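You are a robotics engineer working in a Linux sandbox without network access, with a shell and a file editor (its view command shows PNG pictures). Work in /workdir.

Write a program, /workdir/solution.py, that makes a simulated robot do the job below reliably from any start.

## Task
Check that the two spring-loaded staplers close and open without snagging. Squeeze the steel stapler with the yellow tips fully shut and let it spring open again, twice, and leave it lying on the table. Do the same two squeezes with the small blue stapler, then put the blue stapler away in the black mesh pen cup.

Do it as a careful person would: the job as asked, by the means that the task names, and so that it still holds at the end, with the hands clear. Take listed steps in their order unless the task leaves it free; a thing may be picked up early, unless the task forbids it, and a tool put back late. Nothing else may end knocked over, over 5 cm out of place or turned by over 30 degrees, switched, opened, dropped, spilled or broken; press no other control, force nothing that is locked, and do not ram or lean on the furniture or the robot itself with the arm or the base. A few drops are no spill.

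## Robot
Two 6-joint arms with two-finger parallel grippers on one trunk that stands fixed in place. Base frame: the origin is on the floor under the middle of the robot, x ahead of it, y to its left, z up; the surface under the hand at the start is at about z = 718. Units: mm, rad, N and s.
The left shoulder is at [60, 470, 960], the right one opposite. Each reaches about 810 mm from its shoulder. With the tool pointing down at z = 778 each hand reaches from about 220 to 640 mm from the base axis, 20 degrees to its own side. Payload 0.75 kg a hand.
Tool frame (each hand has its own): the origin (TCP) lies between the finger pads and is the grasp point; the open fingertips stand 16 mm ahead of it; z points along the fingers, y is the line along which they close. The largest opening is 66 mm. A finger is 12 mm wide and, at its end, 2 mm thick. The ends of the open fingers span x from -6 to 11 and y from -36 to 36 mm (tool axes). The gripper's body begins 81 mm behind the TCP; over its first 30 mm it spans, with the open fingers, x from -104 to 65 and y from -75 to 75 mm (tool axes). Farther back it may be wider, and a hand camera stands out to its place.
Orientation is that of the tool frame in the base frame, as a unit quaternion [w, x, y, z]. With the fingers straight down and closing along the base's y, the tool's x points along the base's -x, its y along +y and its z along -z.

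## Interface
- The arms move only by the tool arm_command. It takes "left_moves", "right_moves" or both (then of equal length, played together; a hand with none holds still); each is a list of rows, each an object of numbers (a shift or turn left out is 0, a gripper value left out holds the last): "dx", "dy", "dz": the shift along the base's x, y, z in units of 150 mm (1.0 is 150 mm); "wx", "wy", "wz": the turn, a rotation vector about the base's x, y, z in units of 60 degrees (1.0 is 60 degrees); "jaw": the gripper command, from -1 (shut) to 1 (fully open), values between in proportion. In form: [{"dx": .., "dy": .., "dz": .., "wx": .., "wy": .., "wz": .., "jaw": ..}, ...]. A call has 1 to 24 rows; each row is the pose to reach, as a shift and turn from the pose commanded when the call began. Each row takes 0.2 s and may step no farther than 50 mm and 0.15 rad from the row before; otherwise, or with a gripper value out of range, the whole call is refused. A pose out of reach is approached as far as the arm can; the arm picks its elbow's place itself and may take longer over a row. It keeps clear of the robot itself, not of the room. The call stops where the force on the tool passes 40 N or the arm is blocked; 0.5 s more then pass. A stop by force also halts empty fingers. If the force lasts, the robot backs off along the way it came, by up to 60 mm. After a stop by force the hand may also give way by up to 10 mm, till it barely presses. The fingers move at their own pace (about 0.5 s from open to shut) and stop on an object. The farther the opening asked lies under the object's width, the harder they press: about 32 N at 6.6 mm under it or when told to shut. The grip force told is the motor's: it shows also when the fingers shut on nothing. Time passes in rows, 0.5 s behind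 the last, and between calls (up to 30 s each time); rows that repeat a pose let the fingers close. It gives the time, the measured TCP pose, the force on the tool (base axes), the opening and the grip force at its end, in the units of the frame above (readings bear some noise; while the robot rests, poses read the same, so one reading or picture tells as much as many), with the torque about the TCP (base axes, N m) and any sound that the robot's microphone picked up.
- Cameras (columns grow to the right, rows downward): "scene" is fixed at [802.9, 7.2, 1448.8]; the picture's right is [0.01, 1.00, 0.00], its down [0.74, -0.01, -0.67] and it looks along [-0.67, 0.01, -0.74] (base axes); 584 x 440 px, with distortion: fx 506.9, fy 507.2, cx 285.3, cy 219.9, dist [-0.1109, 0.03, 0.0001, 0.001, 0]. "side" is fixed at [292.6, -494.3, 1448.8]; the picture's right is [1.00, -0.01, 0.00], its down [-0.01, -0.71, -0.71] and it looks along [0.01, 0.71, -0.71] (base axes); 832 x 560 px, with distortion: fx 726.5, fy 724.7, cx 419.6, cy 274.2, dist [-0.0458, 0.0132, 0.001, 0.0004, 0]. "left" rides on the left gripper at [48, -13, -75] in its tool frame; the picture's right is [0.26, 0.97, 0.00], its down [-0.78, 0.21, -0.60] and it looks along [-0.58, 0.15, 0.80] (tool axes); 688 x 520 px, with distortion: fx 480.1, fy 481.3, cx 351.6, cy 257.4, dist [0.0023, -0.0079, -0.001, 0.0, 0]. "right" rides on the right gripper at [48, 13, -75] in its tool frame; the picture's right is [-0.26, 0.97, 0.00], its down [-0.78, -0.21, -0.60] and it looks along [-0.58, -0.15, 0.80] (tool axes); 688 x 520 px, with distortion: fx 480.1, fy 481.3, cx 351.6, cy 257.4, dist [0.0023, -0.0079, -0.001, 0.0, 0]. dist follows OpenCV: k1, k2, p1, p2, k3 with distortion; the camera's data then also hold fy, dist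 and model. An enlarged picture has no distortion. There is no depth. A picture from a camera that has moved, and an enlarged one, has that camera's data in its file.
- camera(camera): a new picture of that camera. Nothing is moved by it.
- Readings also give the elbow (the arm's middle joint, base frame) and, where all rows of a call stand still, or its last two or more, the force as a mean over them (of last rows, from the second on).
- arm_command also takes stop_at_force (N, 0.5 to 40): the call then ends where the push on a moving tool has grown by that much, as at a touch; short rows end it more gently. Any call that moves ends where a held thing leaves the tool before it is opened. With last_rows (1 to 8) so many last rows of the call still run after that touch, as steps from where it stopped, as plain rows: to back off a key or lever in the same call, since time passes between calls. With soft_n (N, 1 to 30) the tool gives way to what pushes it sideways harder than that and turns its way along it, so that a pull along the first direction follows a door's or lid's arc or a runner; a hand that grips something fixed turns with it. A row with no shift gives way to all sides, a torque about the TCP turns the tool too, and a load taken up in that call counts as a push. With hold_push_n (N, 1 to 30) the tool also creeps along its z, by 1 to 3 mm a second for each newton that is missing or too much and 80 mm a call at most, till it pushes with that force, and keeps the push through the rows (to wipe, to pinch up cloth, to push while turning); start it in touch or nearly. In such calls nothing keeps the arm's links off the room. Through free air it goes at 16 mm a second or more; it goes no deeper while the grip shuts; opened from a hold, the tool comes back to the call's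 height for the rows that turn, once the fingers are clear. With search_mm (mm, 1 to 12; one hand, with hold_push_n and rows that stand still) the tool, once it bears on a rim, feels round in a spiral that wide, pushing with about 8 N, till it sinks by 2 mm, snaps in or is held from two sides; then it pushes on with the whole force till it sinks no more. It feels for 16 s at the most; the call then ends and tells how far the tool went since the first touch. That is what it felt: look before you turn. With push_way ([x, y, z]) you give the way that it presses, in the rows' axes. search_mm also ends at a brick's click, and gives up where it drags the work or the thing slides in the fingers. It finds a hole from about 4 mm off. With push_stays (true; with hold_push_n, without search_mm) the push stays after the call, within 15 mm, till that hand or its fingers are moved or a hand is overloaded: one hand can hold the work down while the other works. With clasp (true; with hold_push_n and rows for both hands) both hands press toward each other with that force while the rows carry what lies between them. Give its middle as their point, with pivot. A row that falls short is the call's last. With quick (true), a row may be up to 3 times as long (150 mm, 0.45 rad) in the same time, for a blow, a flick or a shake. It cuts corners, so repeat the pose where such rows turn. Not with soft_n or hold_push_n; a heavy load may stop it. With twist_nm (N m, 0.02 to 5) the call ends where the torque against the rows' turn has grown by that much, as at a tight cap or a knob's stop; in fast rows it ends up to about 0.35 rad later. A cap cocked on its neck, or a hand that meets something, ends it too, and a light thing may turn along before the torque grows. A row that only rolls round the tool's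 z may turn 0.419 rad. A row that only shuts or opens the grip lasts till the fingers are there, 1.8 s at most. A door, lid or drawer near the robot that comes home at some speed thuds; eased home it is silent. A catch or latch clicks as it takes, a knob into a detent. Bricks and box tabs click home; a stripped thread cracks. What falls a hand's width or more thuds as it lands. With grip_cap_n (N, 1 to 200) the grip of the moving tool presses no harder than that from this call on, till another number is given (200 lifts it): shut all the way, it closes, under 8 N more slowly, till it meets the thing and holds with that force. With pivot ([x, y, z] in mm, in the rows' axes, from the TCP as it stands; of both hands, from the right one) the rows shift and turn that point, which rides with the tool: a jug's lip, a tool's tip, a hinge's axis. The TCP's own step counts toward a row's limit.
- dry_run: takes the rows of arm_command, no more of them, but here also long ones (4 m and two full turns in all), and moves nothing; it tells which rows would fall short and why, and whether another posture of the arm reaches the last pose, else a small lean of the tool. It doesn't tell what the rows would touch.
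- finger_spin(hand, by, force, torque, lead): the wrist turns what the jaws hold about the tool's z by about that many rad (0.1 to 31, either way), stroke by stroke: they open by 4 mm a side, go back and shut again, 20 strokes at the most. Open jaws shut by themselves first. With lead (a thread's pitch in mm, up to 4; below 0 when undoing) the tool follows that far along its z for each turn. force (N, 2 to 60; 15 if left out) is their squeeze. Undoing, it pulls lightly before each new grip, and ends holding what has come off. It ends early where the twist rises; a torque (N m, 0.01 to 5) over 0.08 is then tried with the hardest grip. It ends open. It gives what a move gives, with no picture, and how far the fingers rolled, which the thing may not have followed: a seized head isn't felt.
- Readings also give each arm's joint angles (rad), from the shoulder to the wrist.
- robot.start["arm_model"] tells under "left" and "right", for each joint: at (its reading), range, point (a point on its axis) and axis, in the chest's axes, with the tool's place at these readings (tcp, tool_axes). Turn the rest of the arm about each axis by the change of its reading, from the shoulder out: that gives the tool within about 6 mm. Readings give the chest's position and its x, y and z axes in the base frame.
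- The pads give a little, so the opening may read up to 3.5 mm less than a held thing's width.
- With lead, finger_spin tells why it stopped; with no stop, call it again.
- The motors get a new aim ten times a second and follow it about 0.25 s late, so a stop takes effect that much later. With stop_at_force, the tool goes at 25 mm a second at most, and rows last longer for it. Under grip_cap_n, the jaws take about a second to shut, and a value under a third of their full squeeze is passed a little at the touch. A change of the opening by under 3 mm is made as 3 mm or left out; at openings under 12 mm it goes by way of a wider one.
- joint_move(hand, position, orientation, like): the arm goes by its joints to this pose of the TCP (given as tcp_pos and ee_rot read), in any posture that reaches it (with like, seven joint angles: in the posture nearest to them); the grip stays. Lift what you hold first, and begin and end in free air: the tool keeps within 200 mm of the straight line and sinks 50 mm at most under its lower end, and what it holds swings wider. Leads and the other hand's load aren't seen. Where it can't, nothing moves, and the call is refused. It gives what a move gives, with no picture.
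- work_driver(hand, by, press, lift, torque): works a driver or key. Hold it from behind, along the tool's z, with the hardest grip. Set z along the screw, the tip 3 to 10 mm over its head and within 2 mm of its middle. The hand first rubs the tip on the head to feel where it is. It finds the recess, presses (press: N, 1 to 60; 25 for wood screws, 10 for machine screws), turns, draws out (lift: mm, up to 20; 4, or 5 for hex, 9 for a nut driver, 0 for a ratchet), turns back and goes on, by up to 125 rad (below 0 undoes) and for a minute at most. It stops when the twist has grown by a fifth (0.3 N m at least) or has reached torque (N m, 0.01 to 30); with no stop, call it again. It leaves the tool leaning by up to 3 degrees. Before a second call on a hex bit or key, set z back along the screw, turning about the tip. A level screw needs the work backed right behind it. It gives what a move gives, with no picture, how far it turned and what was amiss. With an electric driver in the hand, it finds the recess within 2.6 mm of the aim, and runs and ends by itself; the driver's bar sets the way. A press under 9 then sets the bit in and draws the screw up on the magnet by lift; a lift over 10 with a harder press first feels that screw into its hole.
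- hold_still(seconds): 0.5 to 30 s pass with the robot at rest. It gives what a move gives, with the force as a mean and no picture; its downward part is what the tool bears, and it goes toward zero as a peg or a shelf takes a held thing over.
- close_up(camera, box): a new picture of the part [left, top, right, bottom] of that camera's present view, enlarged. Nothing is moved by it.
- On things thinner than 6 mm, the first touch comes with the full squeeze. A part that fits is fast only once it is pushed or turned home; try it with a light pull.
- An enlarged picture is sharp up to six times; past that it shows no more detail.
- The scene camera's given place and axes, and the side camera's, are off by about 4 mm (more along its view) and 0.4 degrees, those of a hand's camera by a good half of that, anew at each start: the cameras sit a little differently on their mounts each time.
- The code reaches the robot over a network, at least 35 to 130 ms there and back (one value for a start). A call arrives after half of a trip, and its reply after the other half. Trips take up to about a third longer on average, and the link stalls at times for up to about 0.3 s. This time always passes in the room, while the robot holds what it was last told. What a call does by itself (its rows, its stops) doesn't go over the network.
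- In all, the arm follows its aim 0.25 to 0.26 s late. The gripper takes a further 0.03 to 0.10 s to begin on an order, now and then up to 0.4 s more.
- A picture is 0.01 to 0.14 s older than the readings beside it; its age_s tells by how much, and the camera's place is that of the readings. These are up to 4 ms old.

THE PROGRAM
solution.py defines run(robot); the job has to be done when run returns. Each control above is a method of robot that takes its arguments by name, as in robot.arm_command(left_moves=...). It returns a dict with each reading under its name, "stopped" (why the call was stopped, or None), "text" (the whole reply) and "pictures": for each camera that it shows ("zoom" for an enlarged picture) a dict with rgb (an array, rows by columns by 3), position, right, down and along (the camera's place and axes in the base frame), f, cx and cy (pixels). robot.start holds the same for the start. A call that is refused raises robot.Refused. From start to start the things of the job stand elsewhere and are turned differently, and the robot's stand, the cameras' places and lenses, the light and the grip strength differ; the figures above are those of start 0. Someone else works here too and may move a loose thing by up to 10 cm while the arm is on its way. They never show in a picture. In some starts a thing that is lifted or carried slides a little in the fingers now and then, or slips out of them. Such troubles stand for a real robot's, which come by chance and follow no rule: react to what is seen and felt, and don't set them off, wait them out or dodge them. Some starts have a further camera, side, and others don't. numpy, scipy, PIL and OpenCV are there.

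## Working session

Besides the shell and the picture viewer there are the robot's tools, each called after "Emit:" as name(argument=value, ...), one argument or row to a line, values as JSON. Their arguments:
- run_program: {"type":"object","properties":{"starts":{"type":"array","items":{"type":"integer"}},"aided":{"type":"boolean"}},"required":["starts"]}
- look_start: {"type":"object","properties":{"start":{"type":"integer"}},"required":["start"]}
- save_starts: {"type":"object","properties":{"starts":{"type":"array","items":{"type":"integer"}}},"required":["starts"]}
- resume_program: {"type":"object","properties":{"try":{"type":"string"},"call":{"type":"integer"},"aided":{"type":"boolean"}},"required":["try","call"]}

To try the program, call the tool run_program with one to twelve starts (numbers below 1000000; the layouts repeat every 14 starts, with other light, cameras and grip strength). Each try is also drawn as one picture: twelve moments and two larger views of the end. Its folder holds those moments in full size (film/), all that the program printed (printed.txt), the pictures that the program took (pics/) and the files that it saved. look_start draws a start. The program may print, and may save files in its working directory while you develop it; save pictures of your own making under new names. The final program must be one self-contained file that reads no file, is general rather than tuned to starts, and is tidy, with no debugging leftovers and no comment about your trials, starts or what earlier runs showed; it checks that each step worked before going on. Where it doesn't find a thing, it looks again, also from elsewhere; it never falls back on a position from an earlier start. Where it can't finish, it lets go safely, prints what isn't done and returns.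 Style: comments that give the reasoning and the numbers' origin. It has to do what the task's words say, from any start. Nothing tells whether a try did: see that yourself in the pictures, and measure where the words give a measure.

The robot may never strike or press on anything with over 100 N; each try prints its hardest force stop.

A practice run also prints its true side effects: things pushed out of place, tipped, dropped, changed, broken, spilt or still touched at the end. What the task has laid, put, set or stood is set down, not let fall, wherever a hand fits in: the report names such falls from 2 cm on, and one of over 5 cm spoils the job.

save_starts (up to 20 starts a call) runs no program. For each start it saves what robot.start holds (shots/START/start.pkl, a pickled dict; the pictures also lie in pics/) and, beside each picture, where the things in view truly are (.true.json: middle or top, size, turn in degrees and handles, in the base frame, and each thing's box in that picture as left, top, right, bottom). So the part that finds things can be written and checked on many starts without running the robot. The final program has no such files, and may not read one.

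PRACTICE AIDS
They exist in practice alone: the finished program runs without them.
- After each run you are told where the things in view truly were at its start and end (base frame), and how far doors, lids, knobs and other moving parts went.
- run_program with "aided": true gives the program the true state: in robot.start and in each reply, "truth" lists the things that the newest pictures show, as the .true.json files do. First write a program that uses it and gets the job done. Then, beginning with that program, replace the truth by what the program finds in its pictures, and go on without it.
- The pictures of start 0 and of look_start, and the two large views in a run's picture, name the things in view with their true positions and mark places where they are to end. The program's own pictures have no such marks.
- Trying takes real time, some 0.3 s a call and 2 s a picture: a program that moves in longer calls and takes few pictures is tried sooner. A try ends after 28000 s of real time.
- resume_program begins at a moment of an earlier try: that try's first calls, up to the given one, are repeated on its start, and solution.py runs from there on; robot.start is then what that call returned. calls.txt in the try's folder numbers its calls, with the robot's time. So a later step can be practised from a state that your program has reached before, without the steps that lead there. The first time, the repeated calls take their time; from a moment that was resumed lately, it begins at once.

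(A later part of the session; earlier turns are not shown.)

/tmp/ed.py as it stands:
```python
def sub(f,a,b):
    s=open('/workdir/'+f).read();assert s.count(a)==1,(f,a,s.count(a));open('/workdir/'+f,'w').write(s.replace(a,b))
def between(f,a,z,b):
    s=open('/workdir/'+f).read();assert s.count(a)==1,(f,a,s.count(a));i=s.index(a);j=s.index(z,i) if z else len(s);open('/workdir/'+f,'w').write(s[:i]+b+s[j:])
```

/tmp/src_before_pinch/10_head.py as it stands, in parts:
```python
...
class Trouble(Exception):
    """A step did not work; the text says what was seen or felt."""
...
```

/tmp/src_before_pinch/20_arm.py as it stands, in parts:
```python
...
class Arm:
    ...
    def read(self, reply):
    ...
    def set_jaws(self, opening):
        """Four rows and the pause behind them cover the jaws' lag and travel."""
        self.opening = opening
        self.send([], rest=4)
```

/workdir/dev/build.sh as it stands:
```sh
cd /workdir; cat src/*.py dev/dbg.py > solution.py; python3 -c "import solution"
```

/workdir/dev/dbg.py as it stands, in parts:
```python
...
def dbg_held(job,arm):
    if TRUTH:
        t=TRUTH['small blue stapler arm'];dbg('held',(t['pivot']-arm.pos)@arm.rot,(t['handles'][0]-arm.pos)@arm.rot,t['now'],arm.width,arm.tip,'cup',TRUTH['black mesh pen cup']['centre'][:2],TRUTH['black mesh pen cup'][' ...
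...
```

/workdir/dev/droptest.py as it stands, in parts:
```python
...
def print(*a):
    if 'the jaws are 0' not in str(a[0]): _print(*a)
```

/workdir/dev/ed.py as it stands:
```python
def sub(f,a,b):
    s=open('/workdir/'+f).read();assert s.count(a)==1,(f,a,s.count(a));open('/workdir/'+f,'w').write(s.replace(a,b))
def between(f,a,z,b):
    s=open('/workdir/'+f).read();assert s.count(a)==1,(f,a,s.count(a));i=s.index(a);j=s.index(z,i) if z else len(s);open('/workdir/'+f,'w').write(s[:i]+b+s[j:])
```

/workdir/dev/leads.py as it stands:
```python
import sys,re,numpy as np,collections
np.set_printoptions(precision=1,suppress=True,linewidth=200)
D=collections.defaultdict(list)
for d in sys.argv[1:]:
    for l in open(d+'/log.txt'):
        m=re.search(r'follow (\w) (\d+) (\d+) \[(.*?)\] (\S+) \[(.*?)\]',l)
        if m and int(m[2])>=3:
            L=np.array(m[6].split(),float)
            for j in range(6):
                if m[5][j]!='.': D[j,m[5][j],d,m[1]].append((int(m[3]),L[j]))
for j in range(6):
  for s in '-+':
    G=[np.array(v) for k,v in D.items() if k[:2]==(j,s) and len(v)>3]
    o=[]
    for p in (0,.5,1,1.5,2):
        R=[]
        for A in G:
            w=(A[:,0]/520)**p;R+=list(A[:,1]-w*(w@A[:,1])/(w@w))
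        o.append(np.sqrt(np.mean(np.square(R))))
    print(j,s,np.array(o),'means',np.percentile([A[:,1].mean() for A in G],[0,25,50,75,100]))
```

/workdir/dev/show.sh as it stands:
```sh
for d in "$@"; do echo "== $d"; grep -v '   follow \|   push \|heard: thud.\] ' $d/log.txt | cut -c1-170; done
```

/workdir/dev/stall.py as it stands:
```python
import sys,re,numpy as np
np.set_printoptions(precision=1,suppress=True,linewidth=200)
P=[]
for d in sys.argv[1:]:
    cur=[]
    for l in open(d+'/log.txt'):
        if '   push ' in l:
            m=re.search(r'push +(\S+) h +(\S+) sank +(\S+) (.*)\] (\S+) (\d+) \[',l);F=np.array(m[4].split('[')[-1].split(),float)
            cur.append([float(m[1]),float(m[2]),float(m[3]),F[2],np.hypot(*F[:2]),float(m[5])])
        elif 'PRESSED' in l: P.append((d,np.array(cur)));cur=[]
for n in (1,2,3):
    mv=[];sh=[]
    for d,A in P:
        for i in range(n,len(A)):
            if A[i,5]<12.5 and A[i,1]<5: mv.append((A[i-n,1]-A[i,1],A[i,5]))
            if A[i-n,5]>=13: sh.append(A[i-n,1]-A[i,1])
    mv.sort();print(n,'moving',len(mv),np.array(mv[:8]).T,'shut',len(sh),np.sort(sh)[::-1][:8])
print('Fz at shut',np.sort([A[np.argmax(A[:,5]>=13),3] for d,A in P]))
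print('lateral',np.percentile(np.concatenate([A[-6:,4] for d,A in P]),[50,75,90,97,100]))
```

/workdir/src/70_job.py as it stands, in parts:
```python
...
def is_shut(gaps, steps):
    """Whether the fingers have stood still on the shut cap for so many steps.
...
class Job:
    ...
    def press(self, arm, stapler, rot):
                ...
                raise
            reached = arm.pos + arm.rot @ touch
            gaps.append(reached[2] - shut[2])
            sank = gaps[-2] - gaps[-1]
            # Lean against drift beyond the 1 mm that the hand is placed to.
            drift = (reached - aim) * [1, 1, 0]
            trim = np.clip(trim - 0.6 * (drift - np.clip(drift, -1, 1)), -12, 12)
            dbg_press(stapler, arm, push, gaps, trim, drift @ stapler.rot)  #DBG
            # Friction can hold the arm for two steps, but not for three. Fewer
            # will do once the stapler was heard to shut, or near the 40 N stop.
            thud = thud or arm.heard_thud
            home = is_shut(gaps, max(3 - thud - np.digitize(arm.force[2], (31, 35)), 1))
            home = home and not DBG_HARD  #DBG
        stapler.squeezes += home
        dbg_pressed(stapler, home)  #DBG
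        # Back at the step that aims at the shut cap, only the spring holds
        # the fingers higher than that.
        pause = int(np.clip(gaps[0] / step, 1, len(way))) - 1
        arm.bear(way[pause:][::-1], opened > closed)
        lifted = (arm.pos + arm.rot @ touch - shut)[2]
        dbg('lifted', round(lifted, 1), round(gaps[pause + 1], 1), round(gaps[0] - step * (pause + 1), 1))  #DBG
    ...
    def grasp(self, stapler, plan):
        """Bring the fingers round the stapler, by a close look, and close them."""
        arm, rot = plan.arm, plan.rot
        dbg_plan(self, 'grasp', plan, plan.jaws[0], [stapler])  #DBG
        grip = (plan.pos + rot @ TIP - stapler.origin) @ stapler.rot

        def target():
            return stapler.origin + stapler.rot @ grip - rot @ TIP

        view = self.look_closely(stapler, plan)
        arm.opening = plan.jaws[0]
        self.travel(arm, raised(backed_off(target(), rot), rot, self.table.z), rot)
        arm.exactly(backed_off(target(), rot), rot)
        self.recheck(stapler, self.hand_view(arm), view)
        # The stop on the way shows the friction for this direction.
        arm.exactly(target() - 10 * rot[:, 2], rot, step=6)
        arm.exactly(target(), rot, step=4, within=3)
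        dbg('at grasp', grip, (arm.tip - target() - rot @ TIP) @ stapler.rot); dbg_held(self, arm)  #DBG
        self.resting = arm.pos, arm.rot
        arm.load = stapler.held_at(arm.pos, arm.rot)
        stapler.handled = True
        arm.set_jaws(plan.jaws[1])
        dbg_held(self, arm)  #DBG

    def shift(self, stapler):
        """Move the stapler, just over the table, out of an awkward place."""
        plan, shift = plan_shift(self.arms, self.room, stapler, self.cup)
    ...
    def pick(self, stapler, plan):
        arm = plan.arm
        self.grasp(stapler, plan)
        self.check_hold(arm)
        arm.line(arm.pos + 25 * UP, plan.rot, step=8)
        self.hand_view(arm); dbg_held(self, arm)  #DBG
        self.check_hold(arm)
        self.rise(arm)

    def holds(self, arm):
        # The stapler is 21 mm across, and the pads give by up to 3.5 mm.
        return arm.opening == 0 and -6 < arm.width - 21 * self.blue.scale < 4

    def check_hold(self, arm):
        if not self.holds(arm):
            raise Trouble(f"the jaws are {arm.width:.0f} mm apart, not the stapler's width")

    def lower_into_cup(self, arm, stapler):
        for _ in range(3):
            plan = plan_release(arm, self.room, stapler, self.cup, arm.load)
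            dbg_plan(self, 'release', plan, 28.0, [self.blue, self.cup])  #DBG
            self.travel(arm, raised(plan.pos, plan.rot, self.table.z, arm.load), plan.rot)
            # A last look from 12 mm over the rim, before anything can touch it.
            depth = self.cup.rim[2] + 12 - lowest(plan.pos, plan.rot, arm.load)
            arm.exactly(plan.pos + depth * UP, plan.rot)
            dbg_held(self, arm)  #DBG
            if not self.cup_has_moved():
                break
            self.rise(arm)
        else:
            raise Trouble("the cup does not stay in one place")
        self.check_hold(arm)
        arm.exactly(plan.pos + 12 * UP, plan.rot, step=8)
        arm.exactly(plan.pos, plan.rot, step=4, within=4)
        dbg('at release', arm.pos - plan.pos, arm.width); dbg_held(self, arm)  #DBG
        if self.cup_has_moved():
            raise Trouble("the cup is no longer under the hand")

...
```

```bash
cd /workdir && python3 - <<'E'
import pickle
last=None
for tag,d,e in pickle.load(open('runs/029_start2/log.pkl','rb')):
    if isinstance(e,dict) and 'small purple bottle' in e:
        t=e['small purple bottle'];k=(t['centre'],t.get('tilt'))
        if k!=last: print(prev if last else '',round(d['clock']),k,e['small blue stapler']['centre']);last=k
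        prev=(round(d['clock']),e['small blue stapler']['centre'])
E
sh dev/show.sh runs/029_start2 | sed -n 1,40p | grep -v 'steel\|  cup'; grep -B3 TROUBLE runs/029_start7/log.txt; grep 'recheck\|blue stapler' runs/029_start7/log.txt | head -4 | cut -c1-150
```

```text
 15 ([415.0, -242.0, 749.0], 0) [353.0, -209.0, 727.0]
(171, [356.0, -153.0, 754.0]) 188 ([391.0, -355.0, 729.0], 90) [415.0, -273.0, 727.0]
== runs/029_start2
  54 linked 12 12 717.9
  54 blue stapler True [ 354.2 -204.4  717.9] [28.1 13.8] 1.04 0 (5, [(0.87, 28, 0), (0.87, 28, 0), (0.71, 208, 0), (0.71, 208, 0)])
  54 cup 0.69 [ 501.  -117.   819.1] 1.06
  54 SHIFT [ 0. 60.  0.] (34, np.float64(16.84652437762961))
  54 PLAN grasp right cost 21 tilt 10 D 342 gap 6 [-0.2  0.4  0.5]
  70 recheck 0.93 [-0.4 -0.3  0.1] [-0.7 13.9] (182, 165, 0.23) [ 0.  -0.7 -0.1]
  76 recheck 0.95 [ 0.1  0.4 -0.1] [-0.3 13.6]  [0. 0. 0.]
  82 at grasp [-25.   -0.   11.4] [1.1 0.1 0.5]
  82 held [ 7.7 -2.6 13.9] [-37.9  -5.3   2.8] -0.0 34.0 [ 332.6 -215.2  729.8] cup [501.0, -122.0] 0
  84 held [ 7.3 -3.3 14. ] [-37.9  -4.6   2.9] -0.0 21.0 [ 332.9 -214.7  729.9] cup [501.0, -122.0] 0
  93 held [ 6.8 -3.  15. ] [-38.3  -4.4   3.9] -0.0 30.1 [ 332.5 -155.3  730.8] cup [501.0, -122.0] 0
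  95 held [14.2 -3.7 56. ] [-31.   -5.1  45.2] -0.0 30.1 [ 331.8 -154.7  772.5] cup [501.0, -122.0] 0
 144 blue stapler True [ 353.8 -143.9  717.9] [28.5 13. ] 1.049 0 (7, [(0.91, 29, 0), (0.91, 29, 0), (0.91, 29, 0), (0.85, 29, 3), (0.85, 29, 3), (0.76, 210, 0), (0.91, 2
 144 cup 0.69 [ 501.  -117.   819.1] 1.06
 144 PLAN grasp right cost 78 tilt 13 D 501 gap 11 [-0.2  1.2 -2.7]
 156 recheck 0.96 [ 0.3 -0.2  0.1] [-0.7 13.3] (157, 114, 0.24) [ 0.2 -0.5 -0.4]
 162 recheck 0.92 [ 0.2  0.3 -0.2] [ 0.3 12.6]  [0. 0. 0.]
 167 at grasp [15.8 -0.  27.3] [-0.4 -0.6  0.2]
 167 held [-38.5  -0.4  37.9] [ 0.1  4.  12.3] -0.0 42.0 [ 367.9 -137.3  745.4] cup [501.0, -122.0] 0
 169 held [-38.7   3.6  35.7] [-0.2  3.6  9.1] -0.0 21.0 [ 368.1 -138.1  744.3] cup [501.0, -122.0] 0
 171 held [-38.8   3.9  35.5] [-0.3  3.7  9. ] -0.0 21.0 [ 369.1 -139.   770.1] cup [501.0, -122.0] 0
 229 blue stapler True [ 419.9 -278.1  728.9] [20.2 12.8] 1.049 2 (6, [(0.84, 20, 2), (0.78, 34, 1), (0.78, 33, 1), (0.53, 223, 0), (0.52, 41, 3), (0.52, 42, 0), (0.84, 2
 229 cup 0.7 [ 501.  -117.   819.1] 1.06
 229 SHIFT [ 0. 60.  0.] (47, np.float64(29.621868226159286))
 229 PLAN grasp right cost 5 tilt 0 D 437 gap 27 [-0.1  0.8  0.2]
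 236 recheck 0.84 [ 0.3 -0.2  0.1] [-0.3 13.2] (211, 195, 0.15) [-0.3 -0.3 -0.1]
 243 recheck 0.81 [-0.  -0.1 -0.1] [ 0.2 13.2]  [0. 0. 0.]
 250 at grasp [21.   0.  17.3] [ 1.2 -2.  -0.5]
 250 held [53.7 -4.6 19.7] [11.7 14.1 19.9] -0.0 46.9 [ 435.5 -255.1  730.9] cup [501.0, -122.0] 0
 252 held [55.3 -4.2 19.4] [11.1 11.5 19.7] 4.1 32.2 [ 436.  -254.8  730.7] cup [501.0, -122.0] 0
 260 held [53.2 -4.4 20. ] [ 8.7 12.2 20.8] -0.0 41.2 [ 438.  -192.3  731.8] cup [501.0, -122.0] 0
 262 held [54.6 -4.3 59.3] [10.  12.1 60.2] -0.0 41.2 [ 438.6 -192.2  771.3] cup [501.0, -122.0] 0
 312 blue stapler True [ 422.5 -216.2  728.9] [16.9 12.4] 1.052 2 (6, [(0.82, 17, 2), (0.78, 30, 1), (0.78, 30, 1), (0.54, 28, 0), (0.53, 36, 0), (0.53, 218, 0), (0.82, 1
 312 cup 0.69 [ 501.  -117.   819.1] 1.06
 312 SHIFT [ 0. 60.  0.] (35, np.float64(18.135885177094114))
  54 blue stapler True [ 275.5 -168.2  724.3] [335.   13.8] 1.051 0 (7, [(0.88, 335, 0), (0.88, -25, 0), (0.69, 155, 0), (0.68, 156, 0)])
  74 recheck 0.96 [ 0.6 -0.1 -0.1] [-0.2 13.5] (170, 112, 0.3) [ 0.2 -0.6 -0.6]
  82 recheck 0.0 [-18.4  12.9  -0. ] [-2.6 13.9]  [0. 0. 0.]
 133 blue stapler True [ 311.4 -207.2  724.3] [338.   13.4] 1.054 0 (5, [(0.9, 338, 0), (0.89, -22, 0), (0.71, 160, 0), (0.71, 161, 0)])
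```

```bash
cd /workdir && python3 - <<'E'
import re,glob
for f in sorted(glob.glob('runs/029*/log.txt')):
    w=None;n=0
    for l in open(f):
        if 'SHIFT' in l: w=float(re.search(r'float64\((.*?)\)',l)[1])+5;n=0
        elif ' held ' in l and w:
            n+=1
            if n==2: print(f[5:-8],round(w,1),round(float(re.findall(r'-?\d+\.\d*',l)[7])-w,1));w=None
E
python3 dev/leads.py runs/029* | sed -n 3,4p; grep -h 'at grasp' runs/029*/log.txt | cut -d']' -f2 | tr '\n' ' '
```

```text
029_start11 23.3 -1.7
029_start11 23.0 -1.4
029_start11 23.1 -1.5
029_start11 23.2 -1.6
029_start13 21.1 -1.2
029_start13 33.4 -3.4
029_start13 33.4 -3.3
029_start13 22.3 0.6
029_start2 21.8 -0.8
029_start2 34.6 -2.4
029_start2 23.1 0.6
029_start2 21.0 -0.2
029_start7 22.1 -1.4
029_start7 22.2 -1.3
029_start7 22.2 -1.3
029_start7 22.1 -1.2
1 - [9.6 7.2 5.5 5.3 6.5] means [-39.1 -37.7 -36.4 -33.8 -32.3]
1 + [3.5 3.4 3.4 3.4 3.4] means [-6.  -4.9 -4.3 -3.8 -2.7]
 [-1.  -0.6  0.7  [-0.8 -2.6 -0.9  [-0.9 -0.5  1.1  [ 0.9 -0.4  0.5  [-1.5  2.3  0.6  [-1.3  0.8  0.8  [ 0.  -1.5  0.8  [-0.5 -0.2  0.1  [-0.6  0.  -0.7  [-0.8 -0.2  0.6  [ 0.3 -0.8  0.7  [0.4 0.3 0.1  [1.1 0.1 0.5  [-0.4 -0.6  0.2  [ 1.2 -2.  -0.5  [ 1.2 -1.3  1.3  [ 0.2 -1.4  0.5  [1.1 1.  0.3  [-0.7  0.6  1.   [-0.3  1.3  0.5  [ 1.2 -0.6  0.   [ 0.5 -0.2  0.5  [-0.3 -2.  -1.1 
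```

```bash
cd /workdir && cat > dev/stall2.py <<'E'
exec(open('dev/stall.py').read().split('for n in (1,2,3)')[0])
for d,A in P:
    print(d[9:].ljust(8),' '.join(f'{a[5]:.1f}/{a[1]:.1f}/{a[3]:.0f}' for a in A if a[5]>6))
E
python3 dev/stall2.py runs/026*
```

```text
start0   6.1/10.0/16 7.7/8.0/16 8.9/6.3/20 10.7/4.1/20 11.9/2.6/22 12.9/1.3/23 13.0/1.1/27 13.0/1.1/28
start0   6.5/9.4/16 7.8/7.5/18 8.0/7.3/20 8.8/6.5/20 9.9/5.0/21 10.6/4.0/23 12.0/2.2/24 13.0/1.1/26 13.0/1.0/30 13.0/1.0/31
start0   6.3/5.1/15 7.5/4.1/16 8.3/3.3/19 9.3/2.7/20 11.3/1.1/19 11.5/0.9/22 13.0/-0.6/25 13.0/-0.6/29 13.0/-0.8/34
start0   7.3/4.2/17 8.5/3.1/19 10.3/1.6/19 11.0/1.2/22 12.2/0.2/22 13.0/-0.5/25 13.0/-0.6/27 13.0/-0.8/31
start1   6.2/9.1/16 7.1/7.9/17 8.6/6.2/18 10.2/4.3/21 11.4/2.8/23 12.4/1.5/23 13.0/0.6/26 13.0/0.6/27 13.0/0.6/28
start1   7.5/7.4/18 8.8/5.7/20 9.9/4.3/21 10.9/3.2/21 11.5/2.4/24 12.6/1.1/24 13.0/0.5/27 13.0/0.5/29 13.0/0.4/31
start1   7.0/2.9/16 8.9/1.4/19 11.9/-0.8/19 12.6/-1.4/23 12.8/-1.5/23 13.0/-1.7/24
start1   7.0/3.0/17 7.8/2.4/16 8.8/1.6/17 11.1/-0.1/21 12.1/-0.9/24 13.0/-1.6/26 13.0/-1.9/30 13.0/-1.9/32
start2   6.3/8.2/16 8.5/5.4/18 9.3/4.1/19 9.5/3.8/20 9.6/3.6/20 9.7/3.4/21 9.9/3.1/22 11.0/1.6/23 12.4/-0.0/25 13.0/-1.0/28 13.0/-1.3/29 13.0/-1.3/30
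start2   6.2/8.1/17 7.5/6.7/19 8.4/5.3/20 10.0/2.9/21 11.4/0.9/25 13.0/-1.0/26 13.0/-1.2/29 13.0/-1.2/31
start2   6.5/4.8/19 8.0/3.8/19 9.0/3.1/22 10.1/2.1/23 11.2/1.2/25 12.6/0.2/25 13.0/-0.1/28 13.0/-0.1/31
start2   6.4/5.3/19 7.5/4.3/20 8.3/3.8/21 9.6/2.8/22 9.9/2.5/24 10.6/2.1/25 11.3/1.6/25 11.9/1.1/28 12.8/0.2/29 13.0/0.0/33
start3   6.3/8.5/17 7.6/6.8/17 9.0/5.0/19 10.4/3.4/21 11.4/1.9/22 12.7/0.2/23 13.0/-0.2/26 13.0/-0.2/28
start3   6.5/7.8/16 7.4/6.8/18 7.9/6.1/19 9.2/4.5/19 9.7/4.0/21 10.6/2.7/22 11.4/1.4/23 12.7/0.1/25 13.0/-0.2/25 13.0/-0.3/28
start3   7.1/6.5/18 7.6/6.1/20 8.6/5.1/21 10.1/3.8/22 12.0/2.3/24 13.0/1.7/27 13.0/1.5/31
start3   7.1/6.5/18 8.5/5.3/19 10.4/3.7/21 11.5/3.0/24 13.0/1.5/25 13.0/1.3/30 13.0/1.2/32
start5   7.4/6.7/18 8.7/4.8/19 10.3/2.8/20 10.7/2.0/21 11.8/0.5/22 12.5/-0.6/24 12.8/-1.1/25 13.0/-1.3/26 13.0/-1.5/29
start5   6.9/7.2/17 8.0/5.7/17 8.7/4.8/19 10.1/2.6/20 11.0/1.5/22 12.1/-0.1/22 12.9/-1.3/23 13.0/-1.5/26 13.0/-1.5/28
start5   6.7/5.1/19 7.6/4.4/20 8.5/3.8/21 9.5/3.1/22 10.3/2.3/23 11.3/1.4/23 12.3/0.8/25 13.0/0.3/28 13.0/0.3/30 13.0/0.3/32
start5   6.5/5.5/16 7.0/5.1/18 7.4/4.6/18 8.5/3.7/20 9.4/3.0/20 10.6/2.0/22 11.7/1.1/24 13.0/-0.0/27 13.0/-0.0/32
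start7   6.8/8.8/17 8.1/7.0/19 9.6/5.2/19 10.7/3.6/21 11.7/2.2/24 12.8/0.7/25 13.0/0.2/28 13.0/0.2/30
start7   6.2/9.8/16 7.6/7.8/17 8.8/6.0/19 10.3/4.1/20 11.5/2.4/21 12.1/1.7/22 12.6/1.0/24 13.0/0.4/27 13.0/0.4/28 13.0/0.3/29
start7   6.9/5.2/19 7.8/4.8/21 8.8/4.0/20 10.2/2.7/24 11.1/1.9/25 12.0/1.1/26 13.0/0.3/27 13.0/0.3/30 13.0/0.3/29
start7   6.5/5.3/18 8.1/4.1/21 8.8/3.6/21 10.0/2.3/24 10.7/1.8/25 11.5/1.4/26 12.3/0.7/27 12.9/0.2/27 13.0/-0.2/30 13.0/-0.2/31
```

```bash
cd /workdir && grep -m22 '   push' runs/026_start2/log.txt | cut -c1-130; cat > /tmp/e.py <<'E'
exec(open('dev/ed.py').read())
f='src/70_job.py'
sub(f,'''            # Friction can hold the arm for two steps, but not for three. Fewer
            # will do once the stapler was heard to shut, or near the 40 N stop.
            thud = thud or arm.heard_thud
            home = is_shut(gaps, max(3 - thud - np.digitize(arm.force[2], (31, 35)), 1))
''','''            # Friction can hold the arm for three steps, but not for five. Fewer
            # will do once the stapler was heard to shut, or near the 40 N stop.
            thud = thud or arm.heard_thud
            spare = round((38 - arm.force[2]) / 2.5)
            home = is_shut(gaps, np.clip(spare - thud, 1, 3 if thud else 5))
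''')
sub(f,'''        arm.set_jaws(plan.jaws[1])
        dbg_held(self, arm)  #DBG
''','''        arm.set_jaws(plan.jaws[1])
        dbg_held(self, arm)  #DBG
        if arm.width < arm.opening + 0.8:  # empty jaws come to within 0.3 mm
            raise Trouble(f"the jaws missed the {stapler.name}")
''')
between(f,'    def holds(','    def lower_into_cup','''    def check_hold(self, arm):
        # The stapler is 21 mm across, and the pads give by up to 3.5 mm.
        if not -6 < arm.width - 21 * self.blue.scale < 4:
            raise Trouble(f"the jaws are {arm.width:.0f} mm apart, not the stapler's width")

''')
E
python3 /tmp/e.py
```

```text
  85    push  0.0 h  19.2 sank  2.8 [-0.1 -0.6] [0. 0.] [-3.7  1.8  4.2] -0.0 0 [442.0, 63.0]
  86    push  1.8 h  17.4 sank  1.8 [-0.3 -0.7] [0. 0.] [ 6.3 -6.1  8.2] -0.0 0 [442.0, 63.0]
  87    push  3.9 h  17.2 sank  0.2 [-0.4 -0.6] [0. 0.] [ 5.1 -6.6  9.3] 0.1 0 [442.0, 63.0]
  88    push  7.2 h  17.1 sank  0.1 [-0.  -0.7] [0. 0.] [ 7.3 -7.9  8.5] 0.2 0 [442.0, 63.0]
  88    push  9.7 h  15.1 sank  2.0 [-2.2 -2.8] [ 1.  -0.9] [-3.5  4.7 11.2] 1.4 1 [442.0, 63.0]
  89    push  9.9 h  11.9 sank  3.2 [-2.6 -4.1] [ 2.6 -2.1] [-9.4 10.5 13.7] 3.6 3 [442.0, 63.0]
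  90    push  9.9 h   8.2 sank  3.7 [-2.4 -1.8] [ 3. -3.] [-4.4  5.5 16.2] 6.3 0 [442.0, 63.0]
  91    push 10.0 h   5.4 sank  2.8 [-1.8 -1.1] [ 3.  -3.6] [-6.9  8.9 17.9] 8.5 0 [443.0, 62.0]
  92    push 11.4 h   4.1 sank  1.3 [-1.  -0.3] [ 3.  -3.6] [-1.8  3.6 18.8] 9.3 0 [444.0, 61.0]
  93    push 14.0 h   3.8 sank  0.3 [-0.9 -0.3] [ 3.  -3.6] [-0.5  1.4 20.4] 9.5 0 [444.0, 61.0]
  93    push 16.9 h   3.6 sank  0.2 [-0.6 -0.4] [ 3.  -3.6] [-1.5  4.9 19.7] 9.6 0 [444.0, 61.0]
  94    push 19.3 h   3.4 sank  0.2 [-0.8 -0.5] [ 3.  -3.6] [ 2.1 -0.8 20.7] 9.7 0 [444.0, 61.0]
  95    push 21.7 h   3.1 sank  0.3 [-0.8 -0.7] [ 3.  -3.6] [10.2 -9.4 22.5] 9.9 0 [444.0, 61.0]
  96    push 24.0 h   1.6 sank  1.5 [-0.9 -1.6] [ 3.3 -3.6] [ 11.6 -12.8  22.6] 11.0 2 [443.0, 61.0]
  97    push 24.9 h  -0.0 sank  1.6 [-1.4 -2.5] [ 4.1 -4. ] [-8.5  9.5 24.9] 12.4 4 [443.0, 62.0]
  97    push 26.5 h  -1.0 sank  1.0 [-1.5 -2.4] [ 4.8 -4.4] [ 0.9 -1.  27.6] 13.0 2 [443.0, 62.0]
  98    push 28.7 h  -1.3 sank  0.2 [-1.7 -1.8] [ 5.2 -4.9] [-12.4  14.   29.2] 13.0 0 [443.0, 62.0]
  99    push 31.5 h  -1.3 sank  0.0 [-1.7 -1.8] [ 5.5 -5.5] [ 1.7 -2.  30.3] 13.0 0 [443.0, 62.0]
 110    push  0.0 h  20.4 sank  4.6 [-0.3 -2.6] [0.9 0. ] [ 4.9 -4.   4.9] -0.0 0 [443.0, 60.0]
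 111    push  0.0 h  17.3 sank  3.1 [-0.9 -2.8] [ 1.9 -0.1] [-4.6  5.1  7.8] -0.0 0 [443.0, 60.0]
 112    push  1.5 h  16.6 sank  0.7 [-0.6 -2. ] [ 2.5 -0.1] [-8.2  7.4  9.8] 0.3 0 [444.0, 60.0]
 113    push  4.9 h  15.4 sank  1.2 [-0.6 -2.1] [ 3.1 -0.1] [-10.4  11.3  10.4] 1.1 0 [444.0, 60.0]
```

```bash
cd /workdir && sed -i 's/self.hand_view(arm); dbg_held/dbg_held/; s/hold the arm for three steps, but not for five/hold the arm for four steps, but not for five/' src/70_job.py && sh dev/build.sh && grep -c dragtest solution.py; grep -n "def _jr" solution.py
```

```text
0
```

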